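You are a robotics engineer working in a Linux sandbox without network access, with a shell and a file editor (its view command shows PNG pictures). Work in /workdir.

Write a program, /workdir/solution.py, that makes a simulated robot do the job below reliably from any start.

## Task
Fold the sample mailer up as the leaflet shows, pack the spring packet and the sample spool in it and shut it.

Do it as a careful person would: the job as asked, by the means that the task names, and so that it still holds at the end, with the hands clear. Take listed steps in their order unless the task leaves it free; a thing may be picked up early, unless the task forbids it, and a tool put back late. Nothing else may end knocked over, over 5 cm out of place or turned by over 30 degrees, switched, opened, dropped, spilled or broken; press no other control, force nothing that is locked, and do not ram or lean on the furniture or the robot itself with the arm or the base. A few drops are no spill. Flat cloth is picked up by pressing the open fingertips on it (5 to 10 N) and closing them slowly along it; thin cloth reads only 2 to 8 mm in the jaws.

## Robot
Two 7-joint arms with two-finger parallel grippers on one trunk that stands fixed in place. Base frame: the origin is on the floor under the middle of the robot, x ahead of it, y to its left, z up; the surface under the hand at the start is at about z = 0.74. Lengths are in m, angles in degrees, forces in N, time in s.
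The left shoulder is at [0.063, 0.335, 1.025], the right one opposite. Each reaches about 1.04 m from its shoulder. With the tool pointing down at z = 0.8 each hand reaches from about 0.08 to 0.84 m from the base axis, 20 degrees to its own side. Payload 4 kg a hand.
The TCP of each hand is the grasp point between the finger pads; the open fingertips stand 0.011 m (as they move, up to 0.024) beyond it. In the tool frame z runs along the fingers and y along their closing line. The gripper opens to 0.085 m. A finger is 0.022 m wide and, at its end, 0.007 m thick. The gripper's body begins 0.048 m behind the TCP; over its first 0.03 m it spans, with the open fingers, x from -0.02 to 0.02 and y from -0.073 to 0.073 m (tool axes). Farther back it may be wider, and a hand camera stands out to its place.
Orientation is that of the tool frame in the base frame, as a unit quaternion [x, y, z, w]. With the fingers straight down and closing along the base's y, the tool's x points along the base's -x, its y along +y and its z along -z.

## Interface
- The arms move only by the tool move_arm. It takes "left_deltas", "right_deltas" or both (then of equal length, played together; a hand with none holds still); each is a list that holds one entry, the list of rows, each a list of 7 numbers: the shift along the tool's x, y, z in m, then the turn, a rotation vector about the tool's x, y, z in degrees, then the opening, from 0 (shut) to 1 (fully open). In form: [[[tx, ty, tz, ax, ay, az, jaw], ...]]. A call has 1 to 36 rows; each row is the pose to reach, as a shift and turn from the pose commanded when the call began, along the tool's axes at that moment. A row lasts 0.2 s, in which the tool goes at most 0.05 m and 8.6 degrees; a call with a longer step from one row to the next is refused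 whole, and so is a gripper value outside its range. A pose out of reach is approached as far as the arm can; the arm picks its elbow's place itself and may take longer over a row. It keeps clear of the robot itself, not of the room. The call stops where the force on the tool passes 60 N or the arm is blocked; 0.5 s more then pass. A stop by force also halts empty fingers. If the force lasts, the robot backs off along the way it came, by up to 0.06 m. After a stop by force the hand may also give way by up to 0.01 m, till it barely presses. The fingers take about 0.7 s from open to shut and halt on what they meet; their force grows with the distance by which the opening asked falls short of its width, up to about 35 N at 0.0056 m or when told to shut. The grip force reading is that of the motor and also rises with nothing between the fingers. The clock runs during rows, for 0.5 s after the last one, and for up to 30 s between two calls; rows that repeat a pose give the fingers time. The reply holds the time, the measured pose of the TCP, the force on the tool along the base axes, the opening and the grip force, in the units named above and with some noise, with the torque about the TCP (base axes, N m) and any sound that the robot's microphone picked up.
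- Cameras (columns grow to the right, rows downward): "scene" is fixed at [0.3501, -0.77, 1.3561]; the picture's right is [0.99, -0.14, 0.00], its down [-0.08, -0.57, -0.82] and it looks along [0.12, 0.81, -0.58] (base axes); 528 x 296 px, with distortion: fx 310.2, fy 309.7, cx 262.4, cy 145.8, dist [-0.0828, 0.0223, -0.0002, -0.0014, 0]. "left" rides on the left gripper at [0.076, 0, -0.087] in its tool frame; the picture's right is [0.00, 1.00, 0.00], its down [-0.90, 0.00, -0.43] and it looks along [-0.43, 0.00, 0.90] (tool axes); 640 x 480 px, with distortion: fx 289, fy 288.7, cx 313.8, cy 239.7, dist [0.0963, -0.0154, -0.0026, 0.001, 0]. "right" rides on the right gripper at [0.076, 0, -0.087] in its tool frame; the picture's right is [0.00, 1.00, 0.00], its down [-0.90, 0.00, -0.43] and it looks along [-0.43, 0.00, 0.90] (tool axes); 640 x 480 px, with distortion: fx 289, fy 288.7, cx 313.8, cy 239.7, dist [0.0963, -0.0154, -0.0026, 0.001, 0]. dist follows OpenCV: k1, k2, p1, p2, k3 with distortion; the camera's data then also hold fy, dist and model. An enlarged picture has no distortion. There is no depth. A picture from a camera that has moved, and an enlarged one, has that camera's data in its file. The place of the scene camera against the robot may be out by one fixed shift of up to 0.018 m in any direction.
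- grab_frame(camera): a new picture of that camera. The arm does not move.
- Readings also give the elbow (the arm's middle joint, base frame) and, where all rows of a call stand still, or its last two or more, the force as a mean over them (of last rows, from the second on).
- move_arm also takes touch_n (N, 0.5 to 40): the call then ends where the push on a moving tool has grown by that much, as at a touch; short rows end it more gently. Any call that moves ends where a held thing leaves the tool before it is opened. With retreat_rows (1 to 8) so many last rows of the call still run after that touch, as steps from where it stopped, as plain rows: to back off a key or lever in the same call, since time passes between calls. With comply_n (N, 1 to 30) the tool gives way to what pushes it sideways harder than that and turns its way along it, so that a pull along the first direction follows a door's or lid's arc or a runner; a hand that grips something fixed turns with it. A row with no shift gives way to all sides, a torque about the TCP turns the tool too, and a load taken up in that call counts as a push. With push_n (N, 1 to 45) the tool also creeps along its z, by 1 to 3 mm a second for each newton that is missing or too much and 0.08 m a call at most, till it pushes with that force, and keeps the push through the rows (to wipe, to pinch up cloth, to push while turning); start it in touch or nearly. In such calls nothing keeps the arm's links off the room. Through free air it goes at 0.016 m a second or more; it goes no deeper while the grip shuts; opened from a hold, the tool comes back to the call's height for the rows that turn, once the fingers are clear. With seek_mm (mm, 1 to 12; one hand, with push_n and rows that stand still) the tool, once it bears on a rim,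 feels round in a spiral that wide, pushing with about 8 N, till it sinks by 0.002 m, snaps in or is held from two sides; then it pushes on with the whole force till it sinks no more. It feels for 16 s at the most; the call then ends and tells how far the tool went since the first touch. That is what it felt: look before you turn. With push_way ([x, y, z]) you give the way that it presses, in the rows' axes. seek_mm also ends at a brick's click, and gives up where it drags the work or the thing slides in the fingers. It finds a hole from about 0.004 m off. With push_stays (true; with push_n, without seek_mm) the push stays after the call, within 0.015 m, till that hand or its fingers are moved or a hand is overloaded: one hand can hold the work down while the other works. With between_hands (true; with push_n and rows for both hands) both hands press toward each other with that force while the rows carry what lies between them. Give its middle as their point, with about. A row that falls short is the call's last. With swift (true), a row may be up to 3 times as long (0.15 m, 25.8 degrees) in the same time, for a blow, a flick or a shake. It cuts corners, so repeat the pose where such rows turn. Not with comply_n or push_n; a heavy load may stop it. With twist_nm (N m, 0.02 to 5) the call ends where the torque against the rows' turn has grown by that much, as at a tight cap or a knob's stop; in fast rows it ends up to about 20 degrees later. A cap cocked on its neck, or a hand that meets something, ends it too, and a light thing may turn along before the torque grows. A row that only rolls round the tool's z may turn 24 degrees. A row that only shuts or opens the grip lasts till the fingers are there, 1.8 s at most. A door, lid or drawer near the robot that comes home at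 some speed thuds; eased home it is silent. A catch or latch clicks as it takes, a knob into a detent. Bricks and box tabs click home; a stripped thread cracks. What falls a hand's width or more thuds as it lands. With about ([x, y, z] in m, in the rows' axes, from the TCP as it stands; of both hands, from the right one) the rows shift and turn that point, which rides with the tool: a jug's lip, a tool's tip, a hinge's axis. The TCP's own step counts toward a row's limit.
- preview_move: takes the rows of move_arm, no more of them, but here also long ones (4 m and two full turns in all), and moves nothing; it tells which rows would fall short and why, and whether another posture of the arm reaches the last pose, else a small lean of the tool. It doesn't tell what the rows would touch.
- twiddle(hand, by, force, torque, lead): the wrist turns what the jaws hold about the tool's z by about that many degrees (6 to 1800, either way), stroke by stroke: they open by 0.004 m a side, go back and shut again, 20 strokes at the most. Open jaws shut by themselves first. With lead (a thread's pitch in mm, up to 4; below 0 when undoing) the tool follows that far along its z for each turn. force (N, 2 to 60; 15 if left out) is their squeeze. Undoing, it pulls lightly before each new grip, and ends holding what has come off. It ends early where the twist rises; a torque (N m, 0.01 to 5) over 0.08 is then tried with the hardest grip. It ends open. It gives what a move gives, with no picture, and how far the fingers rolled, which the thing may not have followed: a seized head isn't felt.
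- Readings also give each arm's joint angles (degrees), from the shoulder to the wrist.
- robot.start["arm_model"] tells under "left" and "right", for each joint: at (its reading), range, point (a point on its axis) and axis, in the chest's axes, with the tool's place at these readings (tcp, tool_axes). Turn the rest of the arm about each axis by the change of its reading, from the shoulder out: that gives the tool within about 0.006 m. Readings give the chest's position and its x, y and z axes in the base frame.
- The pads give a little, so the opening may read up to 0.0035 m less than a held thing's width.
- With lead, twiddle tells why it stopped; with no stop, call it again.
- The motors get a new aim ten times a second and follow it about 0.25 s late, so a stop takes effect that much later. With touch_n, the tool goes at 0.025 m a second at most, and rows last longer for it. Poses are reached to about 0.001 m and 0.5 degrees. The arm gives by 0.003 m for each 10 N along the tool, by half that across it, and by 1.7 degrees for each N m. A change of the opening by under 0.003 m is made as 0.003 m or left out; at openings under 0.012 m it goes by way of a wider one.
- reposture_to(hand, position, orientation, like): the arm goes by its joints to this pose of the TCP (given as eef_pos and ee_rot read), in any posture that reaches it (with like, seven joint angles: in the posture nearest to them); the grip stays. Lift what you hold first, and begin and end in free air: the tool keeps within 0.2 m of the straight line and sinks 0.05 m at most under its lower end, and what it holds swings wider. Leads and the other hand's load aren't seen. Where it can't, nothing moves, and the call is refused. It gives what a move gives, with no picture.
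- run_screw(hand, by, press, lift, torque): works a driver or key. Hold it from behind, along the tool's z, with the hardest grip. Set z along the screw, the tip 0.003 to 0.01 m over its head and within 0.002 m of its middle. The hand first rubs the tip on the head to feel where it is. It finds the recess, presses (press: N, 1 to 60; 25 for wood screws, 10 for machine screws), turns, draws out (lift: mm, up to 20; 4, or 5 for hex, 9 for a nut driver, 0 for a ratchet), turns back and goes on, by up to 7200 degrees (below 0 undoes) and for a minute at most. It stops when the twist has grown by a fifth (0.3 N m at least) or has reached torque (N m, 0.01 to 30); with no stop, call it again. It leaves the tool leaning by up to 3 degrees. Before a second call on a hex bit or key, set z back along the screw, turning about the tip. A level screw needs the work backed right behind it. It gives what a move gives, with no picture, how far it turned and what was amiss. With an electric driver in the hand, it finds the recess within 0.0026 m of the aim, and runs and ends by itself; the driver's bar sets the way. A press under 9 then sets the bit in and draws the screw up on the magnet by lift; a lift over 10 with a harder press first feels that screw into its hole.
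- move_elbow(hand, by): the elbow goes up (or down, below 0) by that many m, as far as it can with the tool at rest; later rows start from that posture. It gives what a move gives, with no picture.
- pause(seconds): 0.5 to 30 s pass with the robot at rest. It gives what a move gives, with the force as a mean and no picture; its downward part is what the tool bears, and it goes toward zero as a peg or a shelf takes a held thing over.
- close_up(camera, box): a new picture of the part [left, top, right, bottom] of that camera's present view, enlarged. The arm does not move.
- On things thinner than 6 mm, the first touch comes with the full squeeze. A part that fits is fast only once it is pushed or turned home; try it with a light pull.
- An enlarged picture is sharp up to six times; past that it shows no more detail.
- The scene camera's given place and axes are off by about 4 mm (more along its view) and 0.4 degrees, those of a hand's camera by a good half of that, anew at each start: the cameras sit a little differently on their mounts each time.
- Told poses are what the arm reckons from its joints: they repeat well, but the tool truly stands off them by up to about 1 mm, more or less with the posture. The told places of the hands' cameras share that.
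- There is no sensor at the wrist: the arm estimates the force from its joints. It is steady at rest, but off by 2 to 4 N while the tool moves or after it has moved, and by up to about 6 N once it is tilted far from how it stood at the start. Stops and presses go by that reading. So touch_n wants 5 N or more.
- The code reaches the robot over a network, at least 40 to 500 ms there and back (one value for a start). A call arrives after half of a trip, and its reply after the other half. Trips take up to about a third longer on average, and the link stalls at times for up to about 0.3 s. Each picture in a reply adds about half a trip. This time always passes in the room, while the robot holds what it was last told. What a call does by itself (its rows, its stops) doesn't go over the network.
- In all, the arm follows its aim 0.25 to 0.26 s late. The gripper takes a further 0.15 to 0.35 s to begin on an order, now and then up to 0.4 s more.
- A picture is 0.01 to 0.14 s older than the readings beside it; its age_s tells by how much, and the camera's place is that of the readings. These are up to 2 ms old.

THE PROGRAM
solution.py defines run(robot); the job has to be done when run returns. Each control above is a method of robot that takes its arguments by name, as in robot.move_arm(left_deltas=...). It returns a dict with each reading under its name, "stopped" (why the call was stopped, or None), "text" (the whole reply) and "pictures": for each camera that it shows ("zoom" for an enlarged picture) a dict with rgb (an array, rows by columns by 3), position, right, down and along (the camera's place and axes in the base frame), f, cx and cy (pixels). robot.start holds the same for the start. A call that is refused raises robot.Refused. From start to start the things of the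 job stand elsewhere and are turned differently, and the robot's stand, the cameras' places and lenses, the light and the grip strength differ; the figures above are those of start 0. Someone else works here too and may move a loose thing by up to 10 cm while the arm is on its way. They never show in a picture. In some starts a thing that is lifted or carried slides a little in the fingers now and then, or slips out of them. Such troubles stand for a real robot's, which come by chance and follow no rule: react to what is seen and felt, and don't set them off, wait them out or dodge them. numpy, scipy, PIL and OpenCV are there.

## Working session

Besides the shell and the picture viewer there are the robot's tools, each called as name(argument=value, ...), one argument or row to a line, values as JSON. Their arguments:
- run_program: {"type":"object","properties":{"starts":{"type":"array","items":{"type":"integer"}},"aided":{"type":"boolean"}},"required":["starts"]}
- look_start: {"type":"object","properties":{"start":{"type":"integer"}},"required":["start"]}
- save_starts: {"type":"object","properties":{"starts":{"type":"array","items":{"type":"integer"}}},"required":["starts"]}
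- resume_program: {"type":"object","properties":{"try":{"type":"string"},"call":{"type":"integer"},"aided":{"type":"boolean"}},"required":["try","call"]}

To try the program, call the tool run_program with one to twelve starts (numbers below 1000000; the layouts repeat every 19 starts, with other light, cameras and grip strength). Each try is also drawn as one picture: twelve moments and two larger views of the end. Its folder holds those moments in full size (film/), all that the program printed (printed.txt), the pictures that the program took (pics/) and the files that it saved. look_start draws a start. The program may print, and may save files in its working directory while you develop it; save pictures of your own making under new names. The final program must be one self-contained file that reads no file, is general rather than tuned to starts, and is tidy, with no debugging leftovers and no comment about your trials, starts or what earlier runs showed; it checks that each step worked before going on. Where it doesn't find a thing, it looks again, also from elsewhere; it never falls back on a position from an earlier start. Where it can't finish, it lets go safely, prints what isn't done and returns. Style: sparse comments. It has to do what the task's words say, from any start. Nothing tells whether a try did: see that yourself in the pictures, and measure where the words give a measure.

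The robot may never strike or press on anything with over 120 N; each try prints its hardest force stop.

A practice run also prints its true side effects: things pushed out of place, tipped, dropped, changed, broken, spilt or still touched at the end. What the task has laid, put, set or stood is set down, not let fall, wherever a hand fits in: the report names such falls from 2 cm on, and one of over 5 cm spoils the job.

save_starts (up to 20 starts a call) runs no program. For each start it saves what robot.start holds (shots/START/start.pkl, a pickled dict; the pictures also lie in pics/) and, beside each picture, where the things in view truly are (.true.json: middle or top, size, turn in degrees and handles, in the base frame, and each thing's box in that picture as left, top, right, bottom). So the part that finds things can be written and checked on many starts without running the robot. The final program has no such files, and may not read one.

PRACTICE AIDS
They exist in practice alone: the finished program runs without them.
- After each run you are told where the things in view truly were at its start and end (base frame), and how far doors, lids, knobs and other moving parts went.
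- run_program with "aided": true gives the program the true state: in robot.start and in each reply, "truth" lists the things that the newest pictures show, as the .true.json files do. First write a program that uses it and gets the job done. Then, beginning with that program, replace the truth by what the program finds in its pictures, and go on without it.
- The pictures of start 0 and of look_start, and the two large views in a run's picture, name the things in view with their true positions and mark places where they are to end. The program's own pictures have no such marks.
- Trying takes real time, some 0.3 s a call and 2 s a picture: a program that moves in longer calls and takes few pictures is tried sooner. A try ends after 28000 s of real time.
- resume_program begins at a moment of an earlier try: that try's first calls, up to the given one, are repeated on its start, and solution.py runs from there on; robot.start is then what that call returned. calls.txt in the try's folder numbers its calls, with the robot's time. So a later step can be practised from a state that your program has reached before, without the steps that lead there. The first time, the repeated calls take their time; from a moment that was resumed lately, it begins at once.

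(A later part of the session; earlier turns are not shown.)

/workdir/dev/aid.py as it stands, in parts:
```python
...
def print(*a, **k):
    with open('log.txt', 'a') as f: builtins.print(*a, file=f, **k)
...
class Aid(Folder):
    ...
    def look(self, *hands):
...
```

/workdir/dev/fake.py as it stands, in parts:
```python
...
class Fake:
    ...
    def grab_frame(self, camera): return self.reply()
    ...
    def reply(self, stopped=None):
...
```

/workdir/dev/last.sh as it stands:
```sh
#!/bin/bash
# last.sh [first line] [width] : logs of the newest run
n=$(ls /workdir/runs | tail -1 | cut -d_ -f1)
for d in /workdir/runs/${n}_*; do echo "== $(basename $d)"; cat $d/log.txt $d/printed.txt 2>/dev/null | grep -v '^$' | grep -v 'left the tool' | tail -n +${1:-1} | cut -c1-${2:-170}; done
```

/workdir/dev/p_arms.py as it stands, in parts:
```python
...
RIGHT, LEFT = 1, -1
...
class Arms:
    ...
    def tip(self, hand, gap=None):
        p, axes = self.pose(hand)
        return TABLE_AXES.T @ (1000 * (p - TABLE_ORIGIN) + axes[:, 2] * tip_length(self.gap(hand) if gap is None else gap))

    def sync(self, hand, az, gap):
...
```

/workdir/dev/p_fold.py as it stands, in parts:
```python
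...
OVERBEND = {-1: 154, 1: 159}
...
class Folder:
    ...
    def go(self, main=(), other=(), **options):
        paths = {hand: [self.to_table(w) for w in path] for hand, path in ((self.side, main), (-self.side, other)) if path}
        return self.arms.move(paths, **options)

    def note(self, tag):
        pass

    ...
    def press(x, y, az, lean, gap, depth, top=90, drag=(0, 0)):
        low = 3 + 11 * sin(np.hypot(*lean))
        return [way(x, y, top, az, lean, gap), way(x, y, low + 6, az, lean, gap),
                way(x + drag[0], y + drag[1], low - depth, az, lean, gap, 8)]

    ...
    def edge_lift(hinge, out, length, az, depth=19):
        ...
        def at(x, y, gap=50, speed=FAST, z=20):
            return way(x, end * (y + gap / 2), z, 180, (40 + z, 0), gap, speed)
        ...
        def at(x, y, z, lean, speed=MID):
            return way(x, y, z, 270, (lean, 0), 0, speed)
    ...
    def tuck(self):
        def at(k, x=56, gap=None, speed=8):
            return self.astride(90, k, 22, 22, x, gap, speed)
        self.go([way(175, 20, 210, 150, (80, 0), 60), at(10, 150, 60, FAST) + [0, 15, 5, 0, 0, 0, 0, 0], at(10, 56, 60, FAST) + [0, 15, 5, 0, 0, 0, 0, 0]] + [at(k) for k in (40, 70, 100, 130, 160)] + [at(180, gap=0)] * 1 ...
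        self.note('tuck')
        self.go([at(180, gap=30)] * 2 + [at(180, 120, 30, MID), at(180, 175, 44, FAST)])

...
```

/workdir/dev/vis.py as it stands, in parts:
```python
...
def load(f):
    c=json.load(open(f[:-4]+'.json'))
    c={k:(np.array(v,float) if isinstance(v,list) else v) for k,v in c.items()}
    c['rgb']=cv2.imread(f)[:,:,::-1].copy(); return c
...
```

View /workdir/runs/036_start9/film.png

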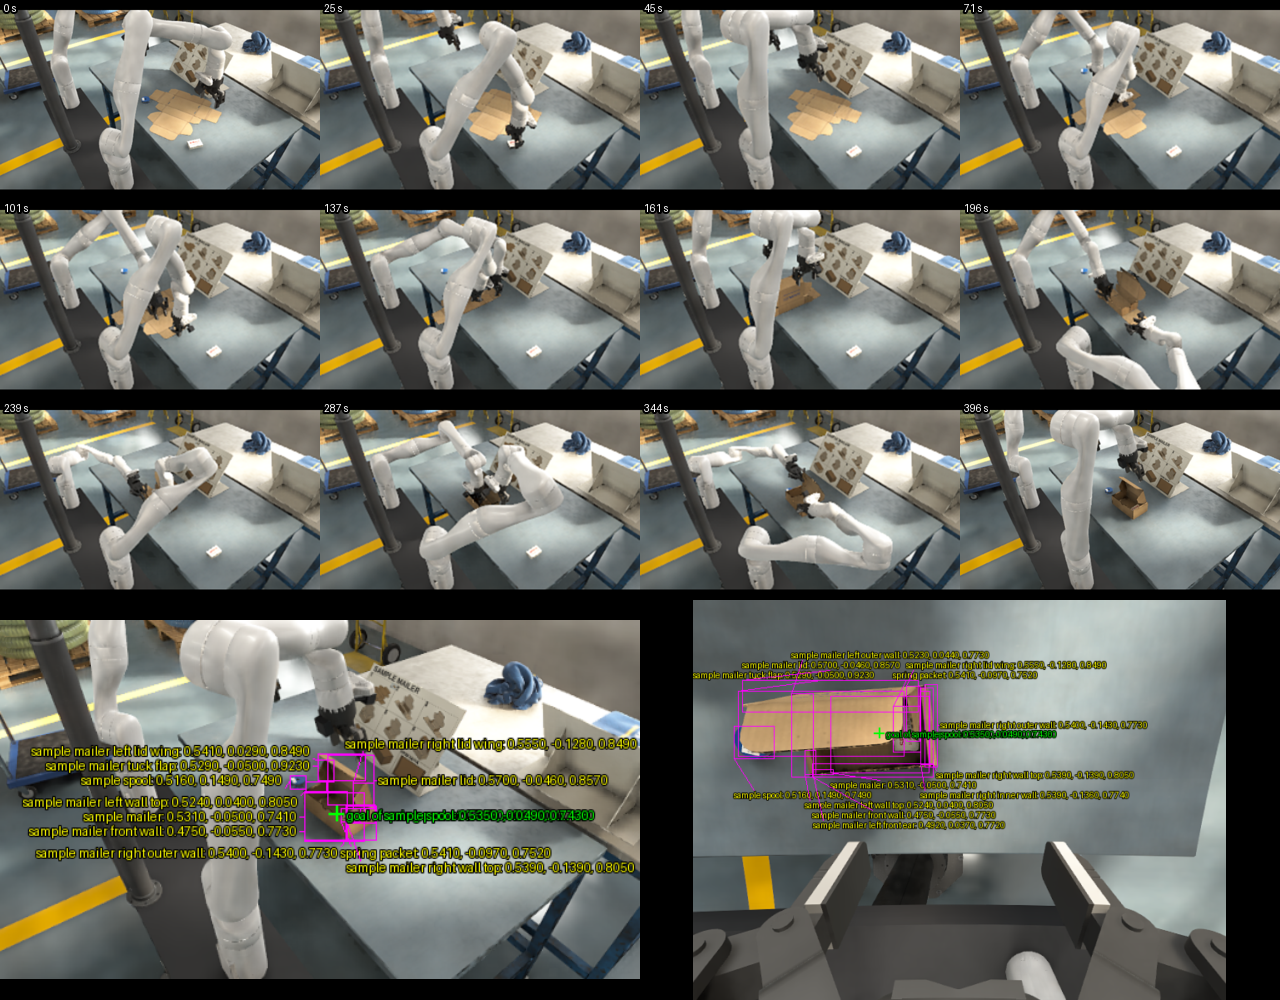

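```bash
cd /workdir; python3 - <<'EOF'
import pickle,glob
for f in sorted(glob.glob('runs/036_start9/look_*.pkl')):
    d=pickle.load(open(f,'rb')); t=d['truth']
    print(f[-6:-4], d['reply']['time'], d['hands'], [ (n,t[n]['centre'],t[n]['yaw']) for n in ('sample spool','spring packet') if n in t], d['reply']['left_eef_pos'])
EOF
cat dev/mont.py; cat dev/vis.py; cat dev/t5.py; cat dev/sim.py
```

```text
01 18.2 (-1, 1) [('sample spool', [0.446, 0.083, 0.749], -117.0), ('spring packet', [0.459, -0.356, 0.749], -21.0)] [0.4476, 0.1801, 1.0798]
02 21.2 (1,) [('sample spool', [0.446, 0.083, 0.749], -117.0), ('spring packet', [0.459, -0.356, 0.749], -21.0)] [0.4476, 0.1801, 1.0798]
03 31.8 (-1,) [('sample spool', [0.446, 0.083, 0.749], -117.0), ('spring packet', [0.5, -0.449, 0.749], 0.0)] [0.4218, 0.0835, 0.8695]
04 44.5 (-1, 1) [('sample spool', [0.5, 0.451, 0.749], -117.0), ('spring packet', [0.5, -0.449, 0.749], 0.0)] [0.4483, 0.1806, 1.079]
05 60.2 (-1, 1) [('sample spool', [0.5, 0.451, 0.749], -117.0), ('spring packet', [0.5, -0.449, 0.749], 0.0)] [0.4353, 0.1408, 1.0305]
06 94.2 (-1, 1) [('sample spool', [0.5, 0.451, 0.749], -117.0), ('spring packet', [0.5, -0.449, 0.749], 0.0)] [0.4351, 0.1401, 1.0303]
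07 160.6 (-1, 1) [('sample spool', [0.5, 0.451, 0.749], -117.0), ('spring packet', [0.5, -0.449, 0.749], 0.0)] [0.4348, 0.1396, 1.0298]
08 204.3 (1,) [('sample spool', [0.5, 0.451, 0.749], -117.0), ('spring packet', [0.5, -0.449, 0.749], 0.0)] [0.4405, 0.0504, 0.7943]
09 259.0 (-1,) [('sample spool', [0.5, 0.451, 0.749], -117.0), ('spring packet', [0.5, -0.449, 0.749], 0.0)] [0.493, 0.1456, 0.85]
10 273.6 (-1, 1) [('sample spool', [0.5, 0.451, 0.749], -117.0), ('spring packet', [0.5, -0.449, 0.749], 0.0)] [0.4671, 0.1739, 0.94]
11 276.8 (-1,) [('sample spool', [0.5, 0.451, 0.749], -117.0), ('spring packet', [0.5, -0.449, 0.749], 0.0)] [0.5259, 0.4502, 0.8705]
12 293.6 (1,) [('sample spool', [0.517, 0.14, 0.749], -104.0), ('spring packet', [0.5, -0.449, 0.749], 0.0)] [0.4664, 0.2049, 0.8801]
13 309.0 (-1, 1) [('sample spool', [0.517, 0.14, 0.749], -104.0), ('spring packet', [0.509, -0.039, 0.752], -5.0)] [0.4664, 0.2048, 0.8802]
14 367.7 (1,) [('sample spool', [0.517, 0.14, 0.749], -104.0), ('spring packet', [0.507, -0.04, 0.753], -4.0)] [0.4515, 0.0767, 0.8144]
15 395.8 (-1, 1) [('sample spool', [0.516, 0.149, 0.749], -103.0), ('spring packet', [0.541, -0.097, 0.752], 2.0)] [0.4472, 0.1797, 1.0799]
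import sys,cv2,glob,numpy as np,os
# usage: mont.py out cols scale files...
out,cols,sc=sys.argv[1],int(sys.argv[2]),float(sys.argv[3])
ims=[]
for f in sys.argv[4:]:
    flip=f.endswith(':f'); f=f[:-2] if flip else f
    im=cv2.imread(f)
    if flip: im=im[::-1,::-1].copy()
    W,H=int(640*sc),int(480*sc)
    k=min(W/im.shape[1],H/im.shape[0])
    im=cv2.resize(im,None,fx=k,fy=k,interpolation=cv2.INTER_AREA if k<1 else cv2.INTER_CUBIC)[:H,:W]
    c=np.zeros((H,W,3),np.uint8); c[:im.shape[0],:im.shape[1]]=im
    cv2.putText(c,os.path.basename(f)[:-4],(4,14),0,0.45,(0,255,255),1)
    ims.append(c)
while len(ims)%cols: ims.append(ims[0]*0)
cv2.imwrite(out,np.vstack([np.hstack(ims[i:i+cols]) for i in range(0,len(ims),cols)]))
import json,cv2,numpy as np
def load(f):
    c=json.load(open(f[:-4]+'.json'))
    c={k:(np.array(v,float) if isinstance(v,list) else v) for k,v in c.items()}
    c['rgb']=cv2.imread(f)[:,:,::-1].copy(); return c
def project(c,P):
    d=np.asarray(P,float)-c['position']
    z=d@c['along']; x=d@c['right']/z; y=d@c['down']/z
    if 'dist' in c:
        k1,k2,p1,p2,k3=c['dist']; r=x*x+y*y; g=1+k1*r+k2*r*r+k3*r**3
        x,y=x*g+2*p1*x*y+p2*(r+2*x*x), y*g+p1*(r+2*y*y)+2*p2*x*y
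    return np.stack([c['cx']+c['f']*x,c['cy']+c.get('fy',c['f'])*y],-1)
def rect(c,o,yaw,x0,x1,y0,y1,res,z):
    a=np.radians(yaw); X,Y=np.meshgrid(np.arange(x0,x1,res),np.arange(y1,y0,-res))
    P=np.stack([o[0]+X*np.cos(a)-Y*np.sin(a),o[1]+X*np.sin(a)+Y*np.cos(a),X*0+z],-1)
    uv=project(c,P).astype(np.float32)
    return cv2.remap(c['rgb'],uv[...,0],uv[...,1],cv2.INTER_CUBIC)
exec(open('sim.py').read())
S=Sim('two',mu_card=0.6,mu_pad=0.9); S.side=RIGHT; S.wings(); S.keep('wings'); S.shut()
S.r.film('/tmp/f.png',views=((140,20),),span=0.45,off=(0,0.0,0.09),cols=4,W=400,H=280,pick=[0,2,4,5,6,7,8,9])
import sys, pickle, time, mujoco
from fake import Fake
exec(open('p_arms.py').read()); exec(open('p_fold.py').read())
np.set_printoptions(precision=1, suppress=True, linewidth=200)
def unit(v): v=np.asarray(v,float); return v/np.linalg.norm(v)
exec(open('kin.py').read())
ST = pickle.load(open('../shots/1/start.pkl','rb'))
KIN = {h: Kin(ST['arm_model'][h], np.array(ST['chest position'])) for h in ('left','right')}
def segdist(a,b,c,d):
    u=np.linspace(0,1,12)[:,None]; return np.linalg.norm((a+(b-a)*u)[:,None]-(c+(d-c)*u)[None],axis=2).min()
class Sim(Folder):
    quiet = False
    def __init__(self, load=None, err=(0,0,0), **kw):
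        self.r = r = Fake(**{'box':(0.46,0,-90),**kw}); self.err = np.array(err,float)
        if load: r.load(f'/tmp/{load}.pkl')
        super().__init__(Arms(r)); self.look(); self.k = 0; self.gapmin = 999
        self.q = {h: np.array(ST[h+'_joint angles'])*[1,1,1,1,1,1,0] for h in KIN}
        if load: self.arms.at, self.arms.aim, self.q = pickle.load(open(f'/tmp/{load}.arm','rb'))
        G = {h:[g for g in range(r.m.ngeom) if r.m.geom(g).name.startswith(h)] for h in KIN}; step = r.step
        def st(*a):
            step(*a)
            if not self.quiet:
                x=r.d.geom_xpos; rb=r.m.geom_rbound
                for i in G['left']:
                    for j in G['right']:
                        if np.linalg.norm(x[i]-x[j])-rb[i]-rb[j] < min(0.05,self.gapmin/1000): self.gapmin=min(self.gapmin,1000*mujoco.mj_geomDistance(r.m,r.d,i,j,0.2,None) or 999)
        r.step = st
    def keep(self, f):
        self.r.save(f'/tmp/{f}.pkl'); pickle.dump((self.arms.at,self.arms.aim,self.q),open(f'/tmp/{f}.arm','wb'))
    def true_place(self):
        b = self.r.d.body('base'); return np.array([-b.xpos[1]*1000, b.xpos[0]*1000, wrap(np.degrees(np.arctan2(b.xmat[3], b.xmat[0]))+90)])
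    def look(self, *a, **k): self.place = self.true_place() + self.err
    def note(self, tag):
        r = self.r
        if self.quiet: r.snap(tag, True); return
        bad = {}; arm = 999
        for _, to in r.rows[self.k:]:
            for h,(p,R,j) in to.items():
                self.q[h], e = KIN[h].ik(p,R,self.q[h]); mg = np.minimum(self.q[h]-KIN[h].lim[:,0],KIN[h].lim[:,1]-self.q[h])
                if e>0.5 or mg.min()<6: bad[h]=(round(e),self.q[h].round().astype(int).tolist())
            P=[KIN[h].fk(self.q[h])[3] for h in KIN]; arm=min(arm,1000*segdist(P[0][3],P[0][5],P[1][3],P[1][5])-95)
        self.k = len(r.rows)
        print(f'{tag} t={r.d.time:.0f}', ' '.join(f'{k}={v:.0f}' for k,v in r.angles().items() if abs(v)>1), 'off',self.true_place()-self.place+self.err, 'tilt %.0f'%np.degrees(np.arccos(min(1,r.d.body('base').xmat[8]))), f'peak {r.peak:.0f} hands {self.gapmin:.0f} arms {arm:.0f}', 'LOCK'*int(r.d.eq_active[-2:].sum()), bad or '')
        r.peak=0; self.gapmin=999; r.snap(tag)
```

```bash
cd /workdir; cat dev/fake.py; cat dev/model.py; cat dev/flt.sh
```

```text
"""Stand-in for the robot interface on top of my own model."""
import numpy as np, mujoco, pickle, json, glob, cv2, copy
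from scipy.spatial.transform import Rotation as Rot
import model, draw
HANDS = ('left', 'right')
LONG = {'F':'front wall','B':'back wall','lfe':'left front ear','rfe':'right front ear','lbe':'left back ear','rbe':'right back ear','lO':'left outer wall','lT':'left wall top','lI':'left inner wall','rO':'right outer wall','rT':'right wall top','rI':'right inner wall','L':'lid','lW':'left lid wing','rW':'right lid wing','K':'tuck flap'}
def jaw_angle(gap): return np.arcsin(0.037 / 0.0575) - np.arcsin((0.037 - (0.0854 - gap) / 2) / 0.0575)
class Fake:
    class Refused(Exception): pass
    def __init__(self, box=(0.45, 0, -90), edge=0.3, ratio=0.55, stiff=1.0, packet=(0.45, -0.42, 0), spool=(0.45, 0.42, 0), **kw):
        self.m = m = model.build(edge, **kw); self.d = d = mujoco.MjData(m); self.edge = edge; self.ratio = ratio
        self.names = list(LONG); self.jid = np.array([m.joint(n).id for n in self.names]); self.qa = m.jnt_qposadr[self.jid]
        L = dict(F=180, B=180, fe=57, be=57, O=113, T=107, I=107, L=164, W=100, K=154)
        self.tq = np.array([L.get(n) or L[n[1:]] for n in self.names]) / 180 * 0.2 * stiff
        self.hi = np.zeros(16); self.lo = np.zeros(16); self.rest = np.zeros(16)
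        for n, (x, y, a), z in (('base', box, 0.7414), ('packet', packet, 0.749), ('spool', spool, 0.749)):
            d.joint(n).qpos[:] = [x, y, z, np.cos(np.radians(a) / 2), 0, 0, np.sin(np.radians(a) / 2)]
        self.cmd = {}; self.jaw = {}
        for h, y in (('left', 0.36), ('right', -0.36)): self.put(h, np.array([0.45, y, 1.05]), np.diag([1., -1, -1]), 1)
        self.frames = []; self.F = draw.faces(m); self.touched = {}; self.peak = 0; self.sound = []; self.rows = []
        self.step(0.2); self.start = self.reply()
    def put(self, h, p, R, j):
        a = self.m.joint(h + '0').qposadr[0]; self.d.qpos[a:a + 7] = self.m.qpos_spring[a:a + 7] = [*p, *np.roll(Rot.from_matrix(R).as_quat(), 1)]
        self.cmd[h] = (p, R, j); self.jaw[h] = j
    def bend(self, **kw):
        for n, top in kw.items():
            i = self.names.index(n); self.hi[i] = top; self.rest[i] = self.ratio * (top - 10); self.d.qpos[self.qa[i]] = np.radians(self.rest[i])
    def creases(self):
        m, d = self.m, self.d; a = np.degrees(d.qpos[self.qa])
        self.hi = np.maximum(self.hi, a); self.lo = np.minimum(self.lo, a)
        self.rest = self.ratio * (np.maximum(self.hi - 10, 0) + np.minimum(self.lo + 10, 0) * (self.hi < 30)); self.rest[:2] = np.where(self.hi[:2] > 130, self.walls, self.rest[:2])
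        top = np.maximum(self.hi, -self.lo)
        m.jnt_stiffness[self.jid] = self.tq * np.interp(top, [15, 35, 180], [1.6, 1, 1.2]) / np.radians(np.maximum(top - self.ratio * np.maximum(top - 10, 0), 12))
        m.qpos_spring[self.qa] = np.radians(self.rest)
        for n, s in (('l', -1), ('r', 1)):
            e = m.equality(n + 'lock').id
            if not d.eq_active[e] and a[self.names.index(n + 'I')] > 45:
                b = d.body(n + 'I'); p = self.local(b.xpos + b.xmat.reshape(3, 3) @ [s * 0.0603, 0, 0])
                if self.latch and 83.5 < s * p[0] < 92 and p[2] < 6.5:
                    m.eq_data[e, 3:6] = [s * 0.0864, 0, 0.0039]; d.eq_active[e] = 1; self.sound.append('click, click')
    def local(self, p):
        b = self.d.body('base'); return (p - b.xpos) @ b.xmat.reshape(3, 3) * 1000 + [0, 0, 1.4]
    def force(self, h):
        a = self.m.joint(h + '0').dofadr[0]; return self.d.qfrc_constraint[a:a + 3].copy()
    def contacts(self, least=0.3):
        m, d = self.m, self.d; out = {}; f = np.zeros(6)
        for i in range(d.ncon):
            mujoco.mj_contactForce(m, d, i, f)
            if f[0] > 0.05:
                c = d.contact[i]; k = tuple(sorted(m.geom(g).name or m.body(m.geom_bodyid[g]).name for g in c.geom))
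                out[k] = (out.get(k, (0,))[0] + f[0], c.pos.copy())
        return {k: v for k, v in out.items() if v[0] > least}
    def step(self, t, to={}, stop=None):
        m, d = self.m, self.d; n = max(1, round(t / 0.02)); fr = {h: self.cmd[h] for h in to}; path = {}
        for h, (p, R, j) in to.items():
            u = np.arange(1, n + 1)[:, None] / n; r0 = Rot.from_matrix(fr[h][1])
            path[h] = np.c_[fr[h][0] + (p - fr[h][0]) * u, np.roll((r0 * Rot.from_rotvec((r0.inv() * Rot.from_matrix(R)).as_rotvec() * u)).as_quat(), 1, 1)]
            self.cmd[h] = (p, R, j)
        for k in range(n):
            for i, h in enumerate(HANDS):
                if h in path: a = m.joint(h + '0').qposadr[0]; m.qpos_spring[a:a + 7] = path[h][k]
                self.jaw[h] += np.clip(self.cmd[h][2] - self.jaw[h], -0.03, 0.03)
                d.ctrl[i] = jaw_angle(self.jaw[h] * 0.085 if self.jaw[h] > 1e-4 else -0.0056)
            self.creases(); mujoco.mj_step(m, d, 10)
        for k, (f, _) in self.contacts().items():
            if any(x[:4] in ('left', 'righ') for x in k): self.touched[k] = max(self.touched.get(k, 0), f)
        self.peak = max(self.peak, *(np.linalg.norm(self.force(h)) for h in HANDS))
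    def move_arm(self, left_deltas=None, right_deltas=None, touch_n=None, **kw):
        rows = {h: np.array(v[0], float) for h, v in zip(HANDS, (left_deltas, right_deltas)) if v}; base = dict(self.cmd); stopped = None
        for v in rows.values():
            w = np.vstack([np.zeros(7), v]); r = Rot.from_rotvec(w[:, 3:6], degrees=True)
            if len(v) > 36 or np.linalg.norm(np.diff(w[:, :3], axis=0), axis=1).max() > 0.05 or np.degrees((r[:-1].inv() * r[1:]).magnitude().max()) > 8.6 or v[:, 6].min() < 0 or v[:, 6].max() > 1: raise self.Refused('row')
        f0 = {h: self.force(h) for h in HANDS}
        for k in range(len(next(iter(rows.values())))):
            to = {h: (base[h][0] + base[h][1] @ v[k, :3], base[h][1] @ Rot.from_rotvec(v[k, 3:6], degrees=True).as_matrix(), v[k, 6]) for h, v in rows.items()}
            self.step(0.2, to); self.rows.append((len(self.frames), to))
            if self.every and len(self.rows) % self.every == 0: self.snap('.', quiet=True)
            if any(np.linalg.norm(self.force(h)) > 60 for h in HANDS): stopped = 'force'
            if touch_n and any(np.linalg.norm(self.force(h) - f0[h]) > touch_n for h in rows): stopped = 'touch'
            if stopped:
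                for h in HANDS: self.cmd[h] = (self.d.body(h).xpos.copy(), self.d.body(h).xmat.reshape(3, 3).copy(), self.cmd[h][2])
                break
        self.step(0.6); return self.reply(stopped)
    every = 0; latch = True; walls = (87, 87)
    def pause(self, seconds): self.step(min(seconds, 1)); return self.reply()
    def grab_frame(self, camera): return self.reply()
    def angles(self): return dict(zip(self.names, np.degrees(self.d.qpos[self.qa])))
    def reply(self, stopped=None):
        d = self.d; r = dict(time=round(d.time, 1), stopped=stopped, text='heard: ' + ' '.join(self.sound) if self.sound else ''); self.sound = []
        for h in HANDS:
            r[h + '_eef_pos'] = d.body(h).xpos.copy(); r[h + '_ee_rot'] = np.roll(d.body(h).xquat, -1); r[h + '_wrist_force'] = self.force(h).round(1).tolist()
            r[h + '_finger_gap'] = float(np.linalg.norm(d.site(h + '_a').xpos - d.site(h + '_b').xpos))
        r['truth'] = [dict(name='sample mailer ' + LONG[n], now=a) for n, a in self.angles().items()]
        for n, b in (('sample mailer', 'base'), ('spring packet', 'packet'), ('sample spool', 'spool')):
            R = d.body(b).xmat; r['truth'].append(dict(name=n, centre=d.body(b).xpos.round(4).tolist(), yaw=round(float(np.degrees(np.arctan2(R[3], R[0]))), 1), tilt=round(float(np.degrees(np.arccos(min(R[8], 1)))))))
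        return r
    def snap(self, tag, quiet=False):
        c = self.contacts(); self.frames.append((tag, self.d.geom_xpos.copy(), self.d.geom_xmat.copy(), self.d.body('base').xpos.copy(), [p for k, (f, p) in c.items() if 'table' not in k]))
        if quiet: return
        sh = lambda k: '/'.join(k).replace('left_', 'L.').replace('right_', 'R.')
        print('      now', ' '.join(f'{sh(k)}:{f:.0f}' for k, (f, _) in c.items() if f > 0.5 and ('table' not in k or '_' in k[0])), '| was', ' '.join(f'{sh(k)}:{f:.0f}' for k, f in self.touched.items() if f > 1.5 * c.get(k, (0,))[0] + 1))
        self.touched = {}
    def film(self, out, views=((200, 30),), pick=None, cols=4, span=0.36, off=(0, 0, 0.05), W=400, H=330):
        ims = []
        for tag, xp, xm, c, marks in (self.frames if pick is None else [self.frames[i] for i in pick]):
            for az, el in views:
                im = draw.draw(self.m, xp, xm, self.F, c + off, az, el, span, W, H, marks, self.edge); cv2.putText(im, tag, (4, 14), 0, 0.5, (0, 0, 0), 1, cv2.LINE_AA); im[:, -1] = im[-1] = 0; ims.append(im)
        ims += [ims[0] * 0] * (-len(ims) % cols)
        cv2.imwrite(out, np.vstack([np.hstack(ims[i:i + cols]) for i in range(0, len(ims), cols)]))
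    def save(self, f):
        d = self.d; pickle.dump((d.qpos, d.eq_active, self.m.eq_data, self.m.qpos_spring, self.hi, self.lo, self.cmd, self.jaw), open(f, 'wb'))
    def load(self, f):
        d = self.d; d.qpos[:], d.eq_active[:], self.m.eq_data[:], self.m.qpos_spring[:], self.hi, self.lo, self.cmd, self.jaw = pickle.load(open(f, 'rb'))
        self.step(0.1); self.start = self.reply()
"""Own offline model of the mailer and two floating grippers (from measurements)."""
import numpy as np, mujoco
T = 1.4
def rectp(x0, x1, y0, y1): return [(x0, y0), (x1, y0), (x1, y1), (x0, y1)]
def mir(P, sx=1, sy=1): return [(x * sx, y * sy) for x, y in P]
EAR = [(90, 60), (139, 60), (142, 63), (142, 101), (118, 115), (90, 117)]
WING = [(82, 121), (100, 125.5), (118, 141.5), (135, 168), (135, 202), (82, 221)]
TUCK = [(-77, 229.2), (77, 229.2), (77, 266), (72, 280), (58, 286), (-58, 286), (-72, 280), (-77, 266)]
PANELS = {'base': (None, (0, 0), None, [rectp(-84, 84, -56.5, 56.5), rectp(88.5, 93.3, -56.5, 56.5), rectp(-93.3, -88.5, -56.5, 56.5)] + [mir(rectp(84, 88.5, *y), s) for s in (-1, 1) for y in ((-56.5, -41), (-18, 18), (41, 56.5))]),
          'F': ('base', (0, -56.5), (-1, 0), [rectp(-90, -10, -119.5, -56.5), rectp(10, 90, -119.5, -56.5), rectp(-10, 10, -110, -56.5)]),
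          'B': ('base', (0, 56.5), (1, 0), [rectp(-90, 90, 56.5, 119.5)]),
          'L': ('B', (0, 119.5), (1, 0), [rectp(-82, 82, 119.5, 229.2)]),
          'K': ('L', (0, 229.2), (1, 0), [TUCK])}
for n, s in (('l', -1), ('r', 1)):
    PANELS[n + 'fe'] = ('F', (90 * s, -88), (0, -s), [mir(EAR, s, -1)])
    PANELS[n + 'be'] = ('B', (90 * s, 88), (0, -s), [mir(EAR, s)])
    PANELS[n + 'O'] = ('base', (93.3 * s, 0), (0, -s), [mir(rectp(93.3, 156.3, -57.5, 57.5), s)])
    PANELS[n + 'T'] = (n + 'O', (156.3 * s, 0), (0, -s), [mir(rectp(156.3, 163.2, -53.5, 53.5), s)])
    PANELS[n + 'I'] = (n + 'T', (163.2 * s, 0), (0, -s), [mir(rectp(163.2, 223.5, -52.3, 52.3), s)] + [mir(rectp(223.5, 226.5, 19, 40), s, t) for t in (-1, 1)])
    PANELS[n + 'W'] = ('L', (82 * s, 170), (0, -s), [mir(WING, s)])

def build(edge=0.3, mu_table=0.4, mu_pad=0.75, mu_card=0.35, kh=1600):
    meshes = []
    def mesh(V):
        V = np.array(V, float); lo, hi = V.min(0), V.max(0)
        if len(V) == 8 and ((V == lo) | (V == hi)).all():
            return 'type="box" pos="%f %f %f" size="%f %f %f"' % (*((lo + hi) / 2000), *((hi - lo) / 2000))
        meshes.append('<mesh name="m%d" vertex="%s"/>' % (len(meshes), ' '.join('%.5f' % (v / 1000) for v in np.ravel(V))))
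        return 'type="mesh" mesh="m%d"' % (len(meshes) - 1)
    def panel(n):
        par, o, ax, polys = PANELS[n]
        po = PANELS[par][1] if par else (0, 0)
        s = f'<body name="{n}" pos="{(o[0]-po[0])/1000} {(o[1]-po[1])/1000} 0">'
        s += f'<joint name="{n}" axis="{ax[0]} {ax[1]} 0" range="-60 179" armature="1e-4" damping="0.01" stiffness="1"/>' if par else '<freejoint name="base"/>'
        for P in polys:
            s += f'<geom {mesh([(x-o[0], y-o[1], z) for x, y in P for z in (-T, T)])} density="220" friction="{mu_card}"/>'
        return s + ''.join(panel(k) for k, v in PANELS.items() if v[0] == n) + '</body>'
    def prism(P, w): return mesh([(x, y, z) for y, z in P for x in (-w, w)])
    def hand(h):
        G = f'priority="1" friction="{mu_pad}"'
        s = f'<body name="{h}" gravcomp="1">' + ''.join(f'<joint name="{h}{i}" type="slide" axis="{a}" stiffness="{kh}" damping="{kh*0.08}"/>' for i, a in enumerate(('1 0 0', '0 1 0', '0 0 1')))
        s += f'<joint name="{h}3" type="ball" stiffness="34" damping="2.7"/><inertial pos="0 0 0" mass="1.5" diaginertia=".02 .02 .02"/>'
        s += f'<geom name="{h}_palm" {mesh([(x,y,z-138.4) for x,y,z in [(a*b[0],c*b[1],b[2]) for a in (-1,1) for c in (-1,1) for b in ((20,20,75),(30,42,55),(37,25,30),(25,37,30))]])} {G}/>'
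        s += f'<geom name="{h}_body" {mesh([(38*np.cos(a),38*np.sin(a),z) for a in np.arange(12)*np.pi/6 for z in (-100,-140)])} {G}/>'
        s += f'<geom name="{h}_wrist" {mesh([(46*np.cos(a),46*np.sin(a),z) for a in np.arange(12)*np.pi/6 for z in (-140,-360)])} {G}/>'
        for n, (x0, x1, y, z0, z1) in dict(box=(-56, -33, 17, -122, -85), cam=(60, 97, 20, -118, -80), vis=(35, 80, 45, -170, -135)).items():
            s += f'<geom name="{h}_{n}" {mesh([(x,v,z) for x in (x0,x1) for v in (-y,y) for z in (z0,z1)])} {G}/>'
        for f, q in (('a', '1 0 0 0'), ('b', '0 0 0 1')):
            n = h + '_' + f
            s += f'''<body pos="0 0 -0.1384" quat="{q}"><body pos="0 0.0306 0.0549" gravcomp="1"><joint name="{n}" axis="1 0 0" range="0 48" armature="0.005" damping="0.25"/>
            <geom name="{n}_driver" {prism([(-5,-6),(-5,8),(36,3),(36,-10)],9)} mass=".01" {G}/>
            <body name="{n}c" pos="0 0.0315 -0.0041" gravcomp="1"><joint axis="1 0 0" range="-0.2 0" armature="0.001" solimplimit="0.95 0.99 0.001" solreflimit="0.005 1"/>
            <geom name="{n}_coupler" {prism([(-6,-4),(6,-5),(12,50),(6,54),(0,50),(-9,15)],12)} mass=".015" {G}/></body></body>
            <body pos="0 0.0132 0.0609" gravcomp="1"><joint axis="1 0 0" range="-17 48" armature="0.001" stiffness="0.05" springref="150" damping="0.00125"/>
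            <geom name="{n}_link" {prism([(-7,0),(0,-7),(43,42),(42,49),(35,50)],19.5)} mass=".02" {G}/>
            <body name="{n}f" pos="0 0.055 0.0375" gravcomp="1"><joint axis="1 0 0" pos="0 -0.018 0.0065" range="-50 50" armature="0.001"/>
            <geom name="{n}_finger" {prism([(-24,3),(2,-6),(6,-2),(5,4),(-12.5,42),(-15,45),(-19,45),(-24,10)] if HULL else [(-24,3),(2,-6),(6,-2),(5,4),(-12.5,14),(-24,12)],7.5 if HULL else 13.5)} mass=".013" {G}/>
            <geom name="{n}_back" {prism([(-19,10),(-12.5,10),(-12.5,41),(-15,45),(-19,45)],7.5)} mass=".003" {G}/>
            <geom name="{n}_pad" {prism(rectp(-25.5,-18.5,13.5,51),11)} mass=".004" {G}/><site name="{n}" pos="0 -0.0255 0.04"/></body></body></body>'''
        return (s + '</body>').replace('<geom ', '<geom contype="%d" conaffinity="%d" ' % ((2, 5) if h == 'left' else (4, 3)))
    body = panel('base') + hand('left') + hand('right')
    body += f'<body name="packet"><freejoint name="packet"/><geom {mesh([(x,y,z) for x in (-35,35) for y in (-21,21) for z in (-9,9)])} mass=".025" friction=".5"/></body>'
    body += f'<body name="spool"><freejoint name="spool"/><geom {mesh([(26*np.cos(a),26*np.sin(a),z) for a in np.arange(20)*np.pi/10 for z in (-9,9)])} mass=".025" friction=".5"/></body>'
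    E = 'solimp="0.95 0.99 0.001" solref="0.005 1"'
    eq = ''.join(f'<connect anchor="0 0 0" body1="{h}_{f}f" body2="{h}_{f}c" {E}/>' for h in ('left', 'right') for f in 'ab') + ''.join(f'<joint joint1="{h}_a" joint2="{h}_b" {E}/>' for h in ('left', 'right'))
    eq += ''.join(f'<connect name="{n}lock" anchor="{s*0.0603} 0 0" body1="{n}I" body2="base" active="false" solref="0.02 1"/>' for n, s in (('l', -1), ('r', 1)))
    act = ''.join(f'<position name="{h}" joint="{h}_a" kp="60" forcerange="-3.8 3.8"/>' for h in ('left', 'right'))
    xml = f'''<mujoco><option timestep="0.002" integrator="implicitfast" cone="elliptic" impratio="10"/>
    <default><geom solref="0.004 1" solimp="0.98 0.995 0.0005"/></default><asset>{''.join(meshes)}</asset>
    <worldbody><geom name="table" type="box" pos="{edge+0.4} 0 0.72" size="0.4 0.7 0.02" friction="{mu_table}"/>{body}</worldbody>
    <contact>{''.join(f'<exclude body1="{n}{e}" body2="base"/>' for n in 'lr' for e in ('fe','be'))}<exclude body1="lO" body2="lI"/><exclude body1="rO" body2="rI"/></contact>
    <equality>{eq}</equality><actuator>{act}</actuator></mujoco>'''
    return mujoco.MjModel.from_xml_string(xml)
HULL = True
#!/bin/bash
sed -E 's/(.[OIT]\/..e|base\/.I):[0-9]+ //g; s/(lfe|rfe|lbe|rbe|[lr][OTI])=[0-9]+ //g' | cut -c1-260
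```

```bash
cd /workdir
ls runs/036_start2/film; python3 - <<'EOF'
import cv2,glob
fs=sorted(glob.glob('runs/036_start2/film/*'))
print(cv2.imread(fs[0]).shape)
EOF
python3 dev/mont.py /tmp/m.png 2 1.0 runs/036_start2/film/0[34]_*.png runs/036_start9/pics/111_left.png runs/036_start9/pics/141_zoom.png
```

```text
00_0s.png
01_15s.png
02_38s.png
03_52s.png
04_63s.png
05_92s.png
06_104s.png
07_127s.png
08_149s.png
09_170s.png
10_208s.png
11_228s.png
(400, 640, 3)
```

View /tmp/m.png

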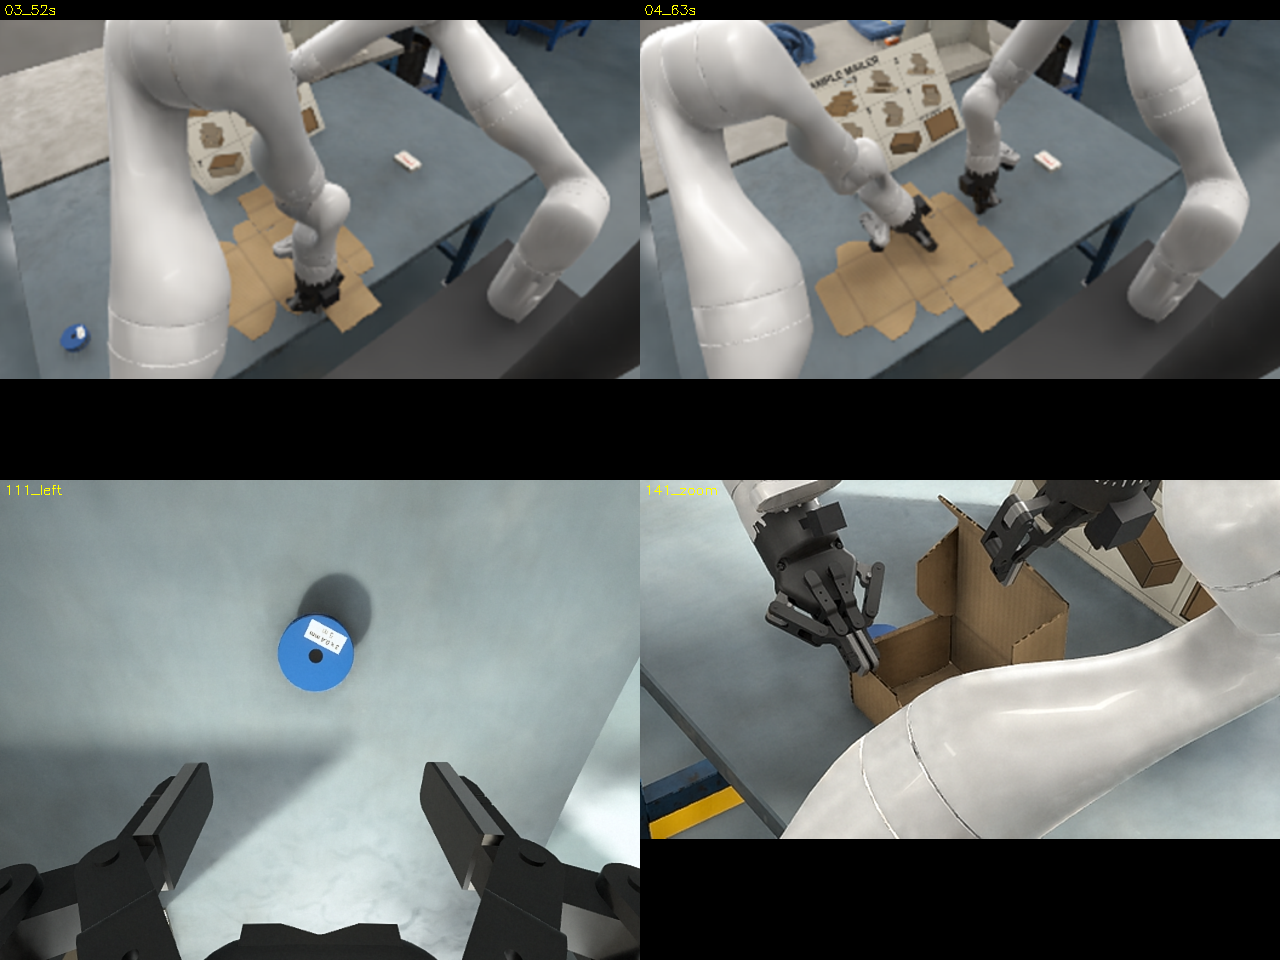

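```bash
cd /workdir/dev; sed -n 20,28p ../runs/036_start2/calls.txt; cat > e12.py <<'EOF'


def run(robot):
    S = Aid(robot); A = S.arms
    A.sync(RIGHT, 0, 85); A.sync(LEFT, 180, 85)
    S.look(LEFT, RIGHT); S.side = LEFT
    ready, lift = S.edge_lift((-30, -56.5), (0, -1), 63, 270)
    for gap in (50, 50, 85, 30):
        S.go(S.press(-30, 22, 90, (0, 22), gap, 26, drag=(4, -6)), ready); S.note(f'press {gap}'); print('   tip', A.tip(LEFT), A.at[LEFT][:3], A.reply['left_gripper_force'])
        S.go(other=lift[:1]); S.note('push'); print('   tip', A.tip(LEFT), A.reply['left_gripper_force']); robot.grab_frame(camera='left')
        S.go(other=ready[2:]); 
        S.go(S.press(-30, 22, 90, (0, 22), gap, 31, drag=(4, -6))[2:]); S.note('deeper'); print('   tip', A.tip(LEFT), A.reply['left_gripper_force'])
        S.go(S.press(-30, 22, 90, (0, 22), gap, 26)[1::-1], ready[1::-1]); S.look(LEFT, RIGHT)
EOF
cat p_arms.py p_fold.py aid.py e12.py > ../solution.py
```

```text
20 52.2 s move_arm
21 55.4 s move_arm
22 57.9 s move_arm
23 58.0 s grab_frame
24 58.1 s grab_frame
25 63.2 s move_arm
26 69.3 s move_arm
27 73.3 s move_arm
28 85.9 s pause
```

resume_program(
  try="036_start2",
  call=24,
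  aided=true,
)

```text
start 2: the program ran to its end; ended at 96 s after 36 calls; force stops 2, the hardest at 62 N; side effects: none; picture: runs/037_start2/film.png
truly, at the start (base frame, m): sample mailer middle [0.361, -0.114, 0.741], turned -79.0 degrees; spring packet middle [0.561, -0.376, 0.749], turned 77.0 degrees; sample mailer inside top [0.365, -0.113, 0.743], turned -79.0 degrees; sample spool middle [0.584, 0.118, 0.749], turned -2.0 degrees; sample mailer right inner wall middle [0.398, -0.305, 0.741], turned to 0.0 degrees (shut 90.0, open 0.0); sample mailer right wall top middle [0.391, -0.271, 0.741], turned to 0.0 degrees (shut 90.0, open 0.0); sample mailer right outer wall middle [0.385, -0.237, 0.741], turned to -0.0 degrees (shut 90.0, open 0.0); sample mailer left back ear middle [0.424, 0.015, 0.741], turned to 0.0 degrees (shut 90.0, open 0.0); sample mailer left lid wing middle [0.512, 0.022, 0.741], turned to 0.0 degrees (shut 90.0, open 0.0); sample mailer right back ear middle [0.468, -0.21, 0.741], turned to 0.0 degrees (shut 90.0, open 0.0); sample mailer left inner wall middle [0.324, 0.076, 0.741], turned to 0.0 degrees (shut 90.0, open 0.0); sample mailer left wall top middle [0.33, 0.043, 0.741], turned to 0.0 degrees (shut 90.0, open 0.0); sample mailer right front ear middle [0.298, -0.243, 0.741], turned to -0.0 degrees (shut 90.0, open 0.0); sample mailer left outer wall middle [0.337, 0.009, 0.741], turned to -0.0 degrees (shut 90.0, open 0.0); sample mailer back wall middle [0.447, -0.097, 0.741], turned to -0.0 degrees (shut 90.0, open 0.0); sample mailer lid middle [0.532, -0.081, 0.741], turned to -0.0 degrees (shut 90.0, open 0.0)
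truly, at the end (base frame, m): sample mailer middle [0.435, -0.047, 0.741], turned 0.0 degrees; spring packet middle [0.499, -0.45, 0.749], turned 0.0 degrees; sample mailer inside top [0.435, -0.043, 0.743], turned 0.0 degrees; sample mailer back wall middle [0.434, 0.041, 0.741], turned to 0.0 degrees (shut 90.0, open 0.0); sample mailer front wall middle [0.435, -0.135, 0.742], turned to 0.0 degrees (shut 90.0, open 0.0); sample mailer right outer wall middle [0.56, -0.046, 0.742], turned to 0.0 degrees (shut 90.0, open 0.0); sample mailer right back ear middle [0.549, 0.041, 0.742], turned to 0.0 degrees (shut 90.0, open 0.0); sample mailer right front ear middle [0.55, -0.133, 0.742], turned to 0.0 degrees (shut 90.0, open 0.0); sample mailer right wall top middle [0.594, -0.046, 0.742], turned to 0.1 degrees (shut 90.0, open 0.0); sample mailer lid middle [0.433, 0.128, 0.741], turned to -0.0 degrees (shut 90.0, open 0.0); sample mailer left back ear middle [0.319, 0.039, 0.742], turned to 0.0 degrees (shut 90.0, open 0.0); sample mailer left outer wall middle [0.31, -0.048, 0.742], turned to 0.0 degrees (shut 90.0, open 0.0); sample mailer left front ear middle [0.32, -0.134, 0.742], turned to 0.0 degrees (shut 90.0, open 0.0); sample mailer right lid wing middle [0.539, 0.129, 0.742], turned to 0.0 degrees (shut 90.0, open 0.0); sample mailer right inner wall middle [0.629, -0.046, 0.742], turned to 0.1 degrees (shut 90.0, open 0.0); sample mailer left wall top middle [0.275, -0.048, 0.742], turned to 0.0 degrees (shut 90.0, open 0.0)
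truly, parts that move: sample mailer right inner wall turns from 90 (shut) to 0 (open) degrees: 0 at the start, 0 to 0.1 on the way, 0.1 at the end; sample mailer right wall top turns from 90 (shut) to 0 (open) degrees: 0 at the start, 0 to 0.1 on the way, 0.1 at the end; sample mailer right outer wall turns from 90 (shut) to 0 (open) degrees: -0 at the start, -0 to -0 on the way, 0 at the end; sample mailer left back ear turns from 90 (shut) to 0 (open) degrees: 0 at the start, 0 to 0 on the way, 0 at the end; sample mailer left lid wing turns from 90 (shut) to 0 (open) degrees: 0 at the start, 0 to 0 on the way, 0 at the end; sample mailer right back ear turns from 90 (shut) to 0 (open) degrees: 0 at the start, 0 to 0 on the way, 0 at the end; sample mailer left inner wall turns from 90 (shut) to 0 (open) degrees: 0 at the start, 0 to 0 on the way, 0 at the end; sample mailer left wall top turns from 90 (shut) to 0 (open) degrees: 0 at the start, 0 to 0 on the way, 0 at the end
```

```bash
cd /workdir; dev/last.sh 1; ls runs/037_start2/pics | grep png | tr '\n' ' '
```

```text
== 037_start2
press 50 t=62  off [ 0.  -0.  -0.1]  FL -13 -7 47 FR 0 0 2 g 52.9 0.0
   tip [ 25.3 464.5   6.7] [ 29.4 461.3 -18.9] 16.3
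push t=64  off [ 0.  -0.  -0.1]  FL -13 -7 47 FR 27 0 5 g 52.9 0.0
   tip [ 25.3 464.6   6.7] 16.0
deeper t=68  off [ 0.  -0.  -0.1]  FL -15 -9 55 FR -2 1 1 g 55.5 0.0
   tip [ 25.8 465.2   6.6] 20.7
press 50 t=73  off [0. 0. 0.]  FL -15 -6 48 FR 0 0 3 g 53.3 0.0
   tip [ 24.8 465.1   6.8] [ 29.1 460.8 -18.9] 15.7
push t=75  off [0. 0. 0.]  FL -15 -6 47 FR 27 2 4 g 53.3 0.0
   tip [ 24.8 465.1   6.8] 15.7
deeper t=77  off [ 0.1 -0.  -0.1]  FL -16 -7 56 FR -1 1 2 g 54.8 0.0
   tip [ 24.9 465.3   6.7] 19.7
press 85 t=82  off [ 0.2 -0.  -0.1]  FL -15 -5 50 FR 1 0 2 g 85.0 0.0
   tip [ 24.4 465.2   6.7] [ 29.2 460.8 -18.9] 1.0
push t=83  off [ 0.2 -0.  -0.1]  FL -16 -5 50 FR 28 1 2 g 85.0 0.0
   tip [ 24.4 465.4   6.7] 1.0
   ! 85.7 stopped in row 1 (left hand): the force on the tool passed its limit at 60 N (the readings are from after the stop); the commanded pose is now the measured one
deeper t=86  off [ 0.2 -0.  -0.1]  FL -1 -1 6 FR 0 -1 3 g 85.0 0.0
   tip [ 24.4 466.9   7.4] 1.0
press 30 t=90  off [ 0.3  0.3 -0. ]  FL -15 -6 51 FR 0 0 4 g 31.8 0.0
   tip [ 26.3 465.6   7. ] [ 30.  461.2 -18.9] 9.6
push t=92  off [ 0.3  0.3 -0. ]  FL -15 -6 51 FR 28 1 6 g 31.8 0.0
   tip [ 26.3 465.7   7. ] 9.2
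   ! 94.6 stopped in row 1 (left hand): the force on the tool passed its limit at 62 N (the readings are from after the stop); the commanded pose is now the measured one
deeper t=95  off [ 0.4  0.3 -0.2]  FL -1 0 9 FR -2 -1 3 g 28.9 0.0
   tip [ 26.2 466.7   7.9] 0.5
033_right.png 034_left.png 035_right.png 039_left.png 045_left.png 046_right.png 049_left.png 055_left.png 056_right.png 060_left.png 065_left.png 066_right.png 070_left.png 074_left.png 075_right.png 
```

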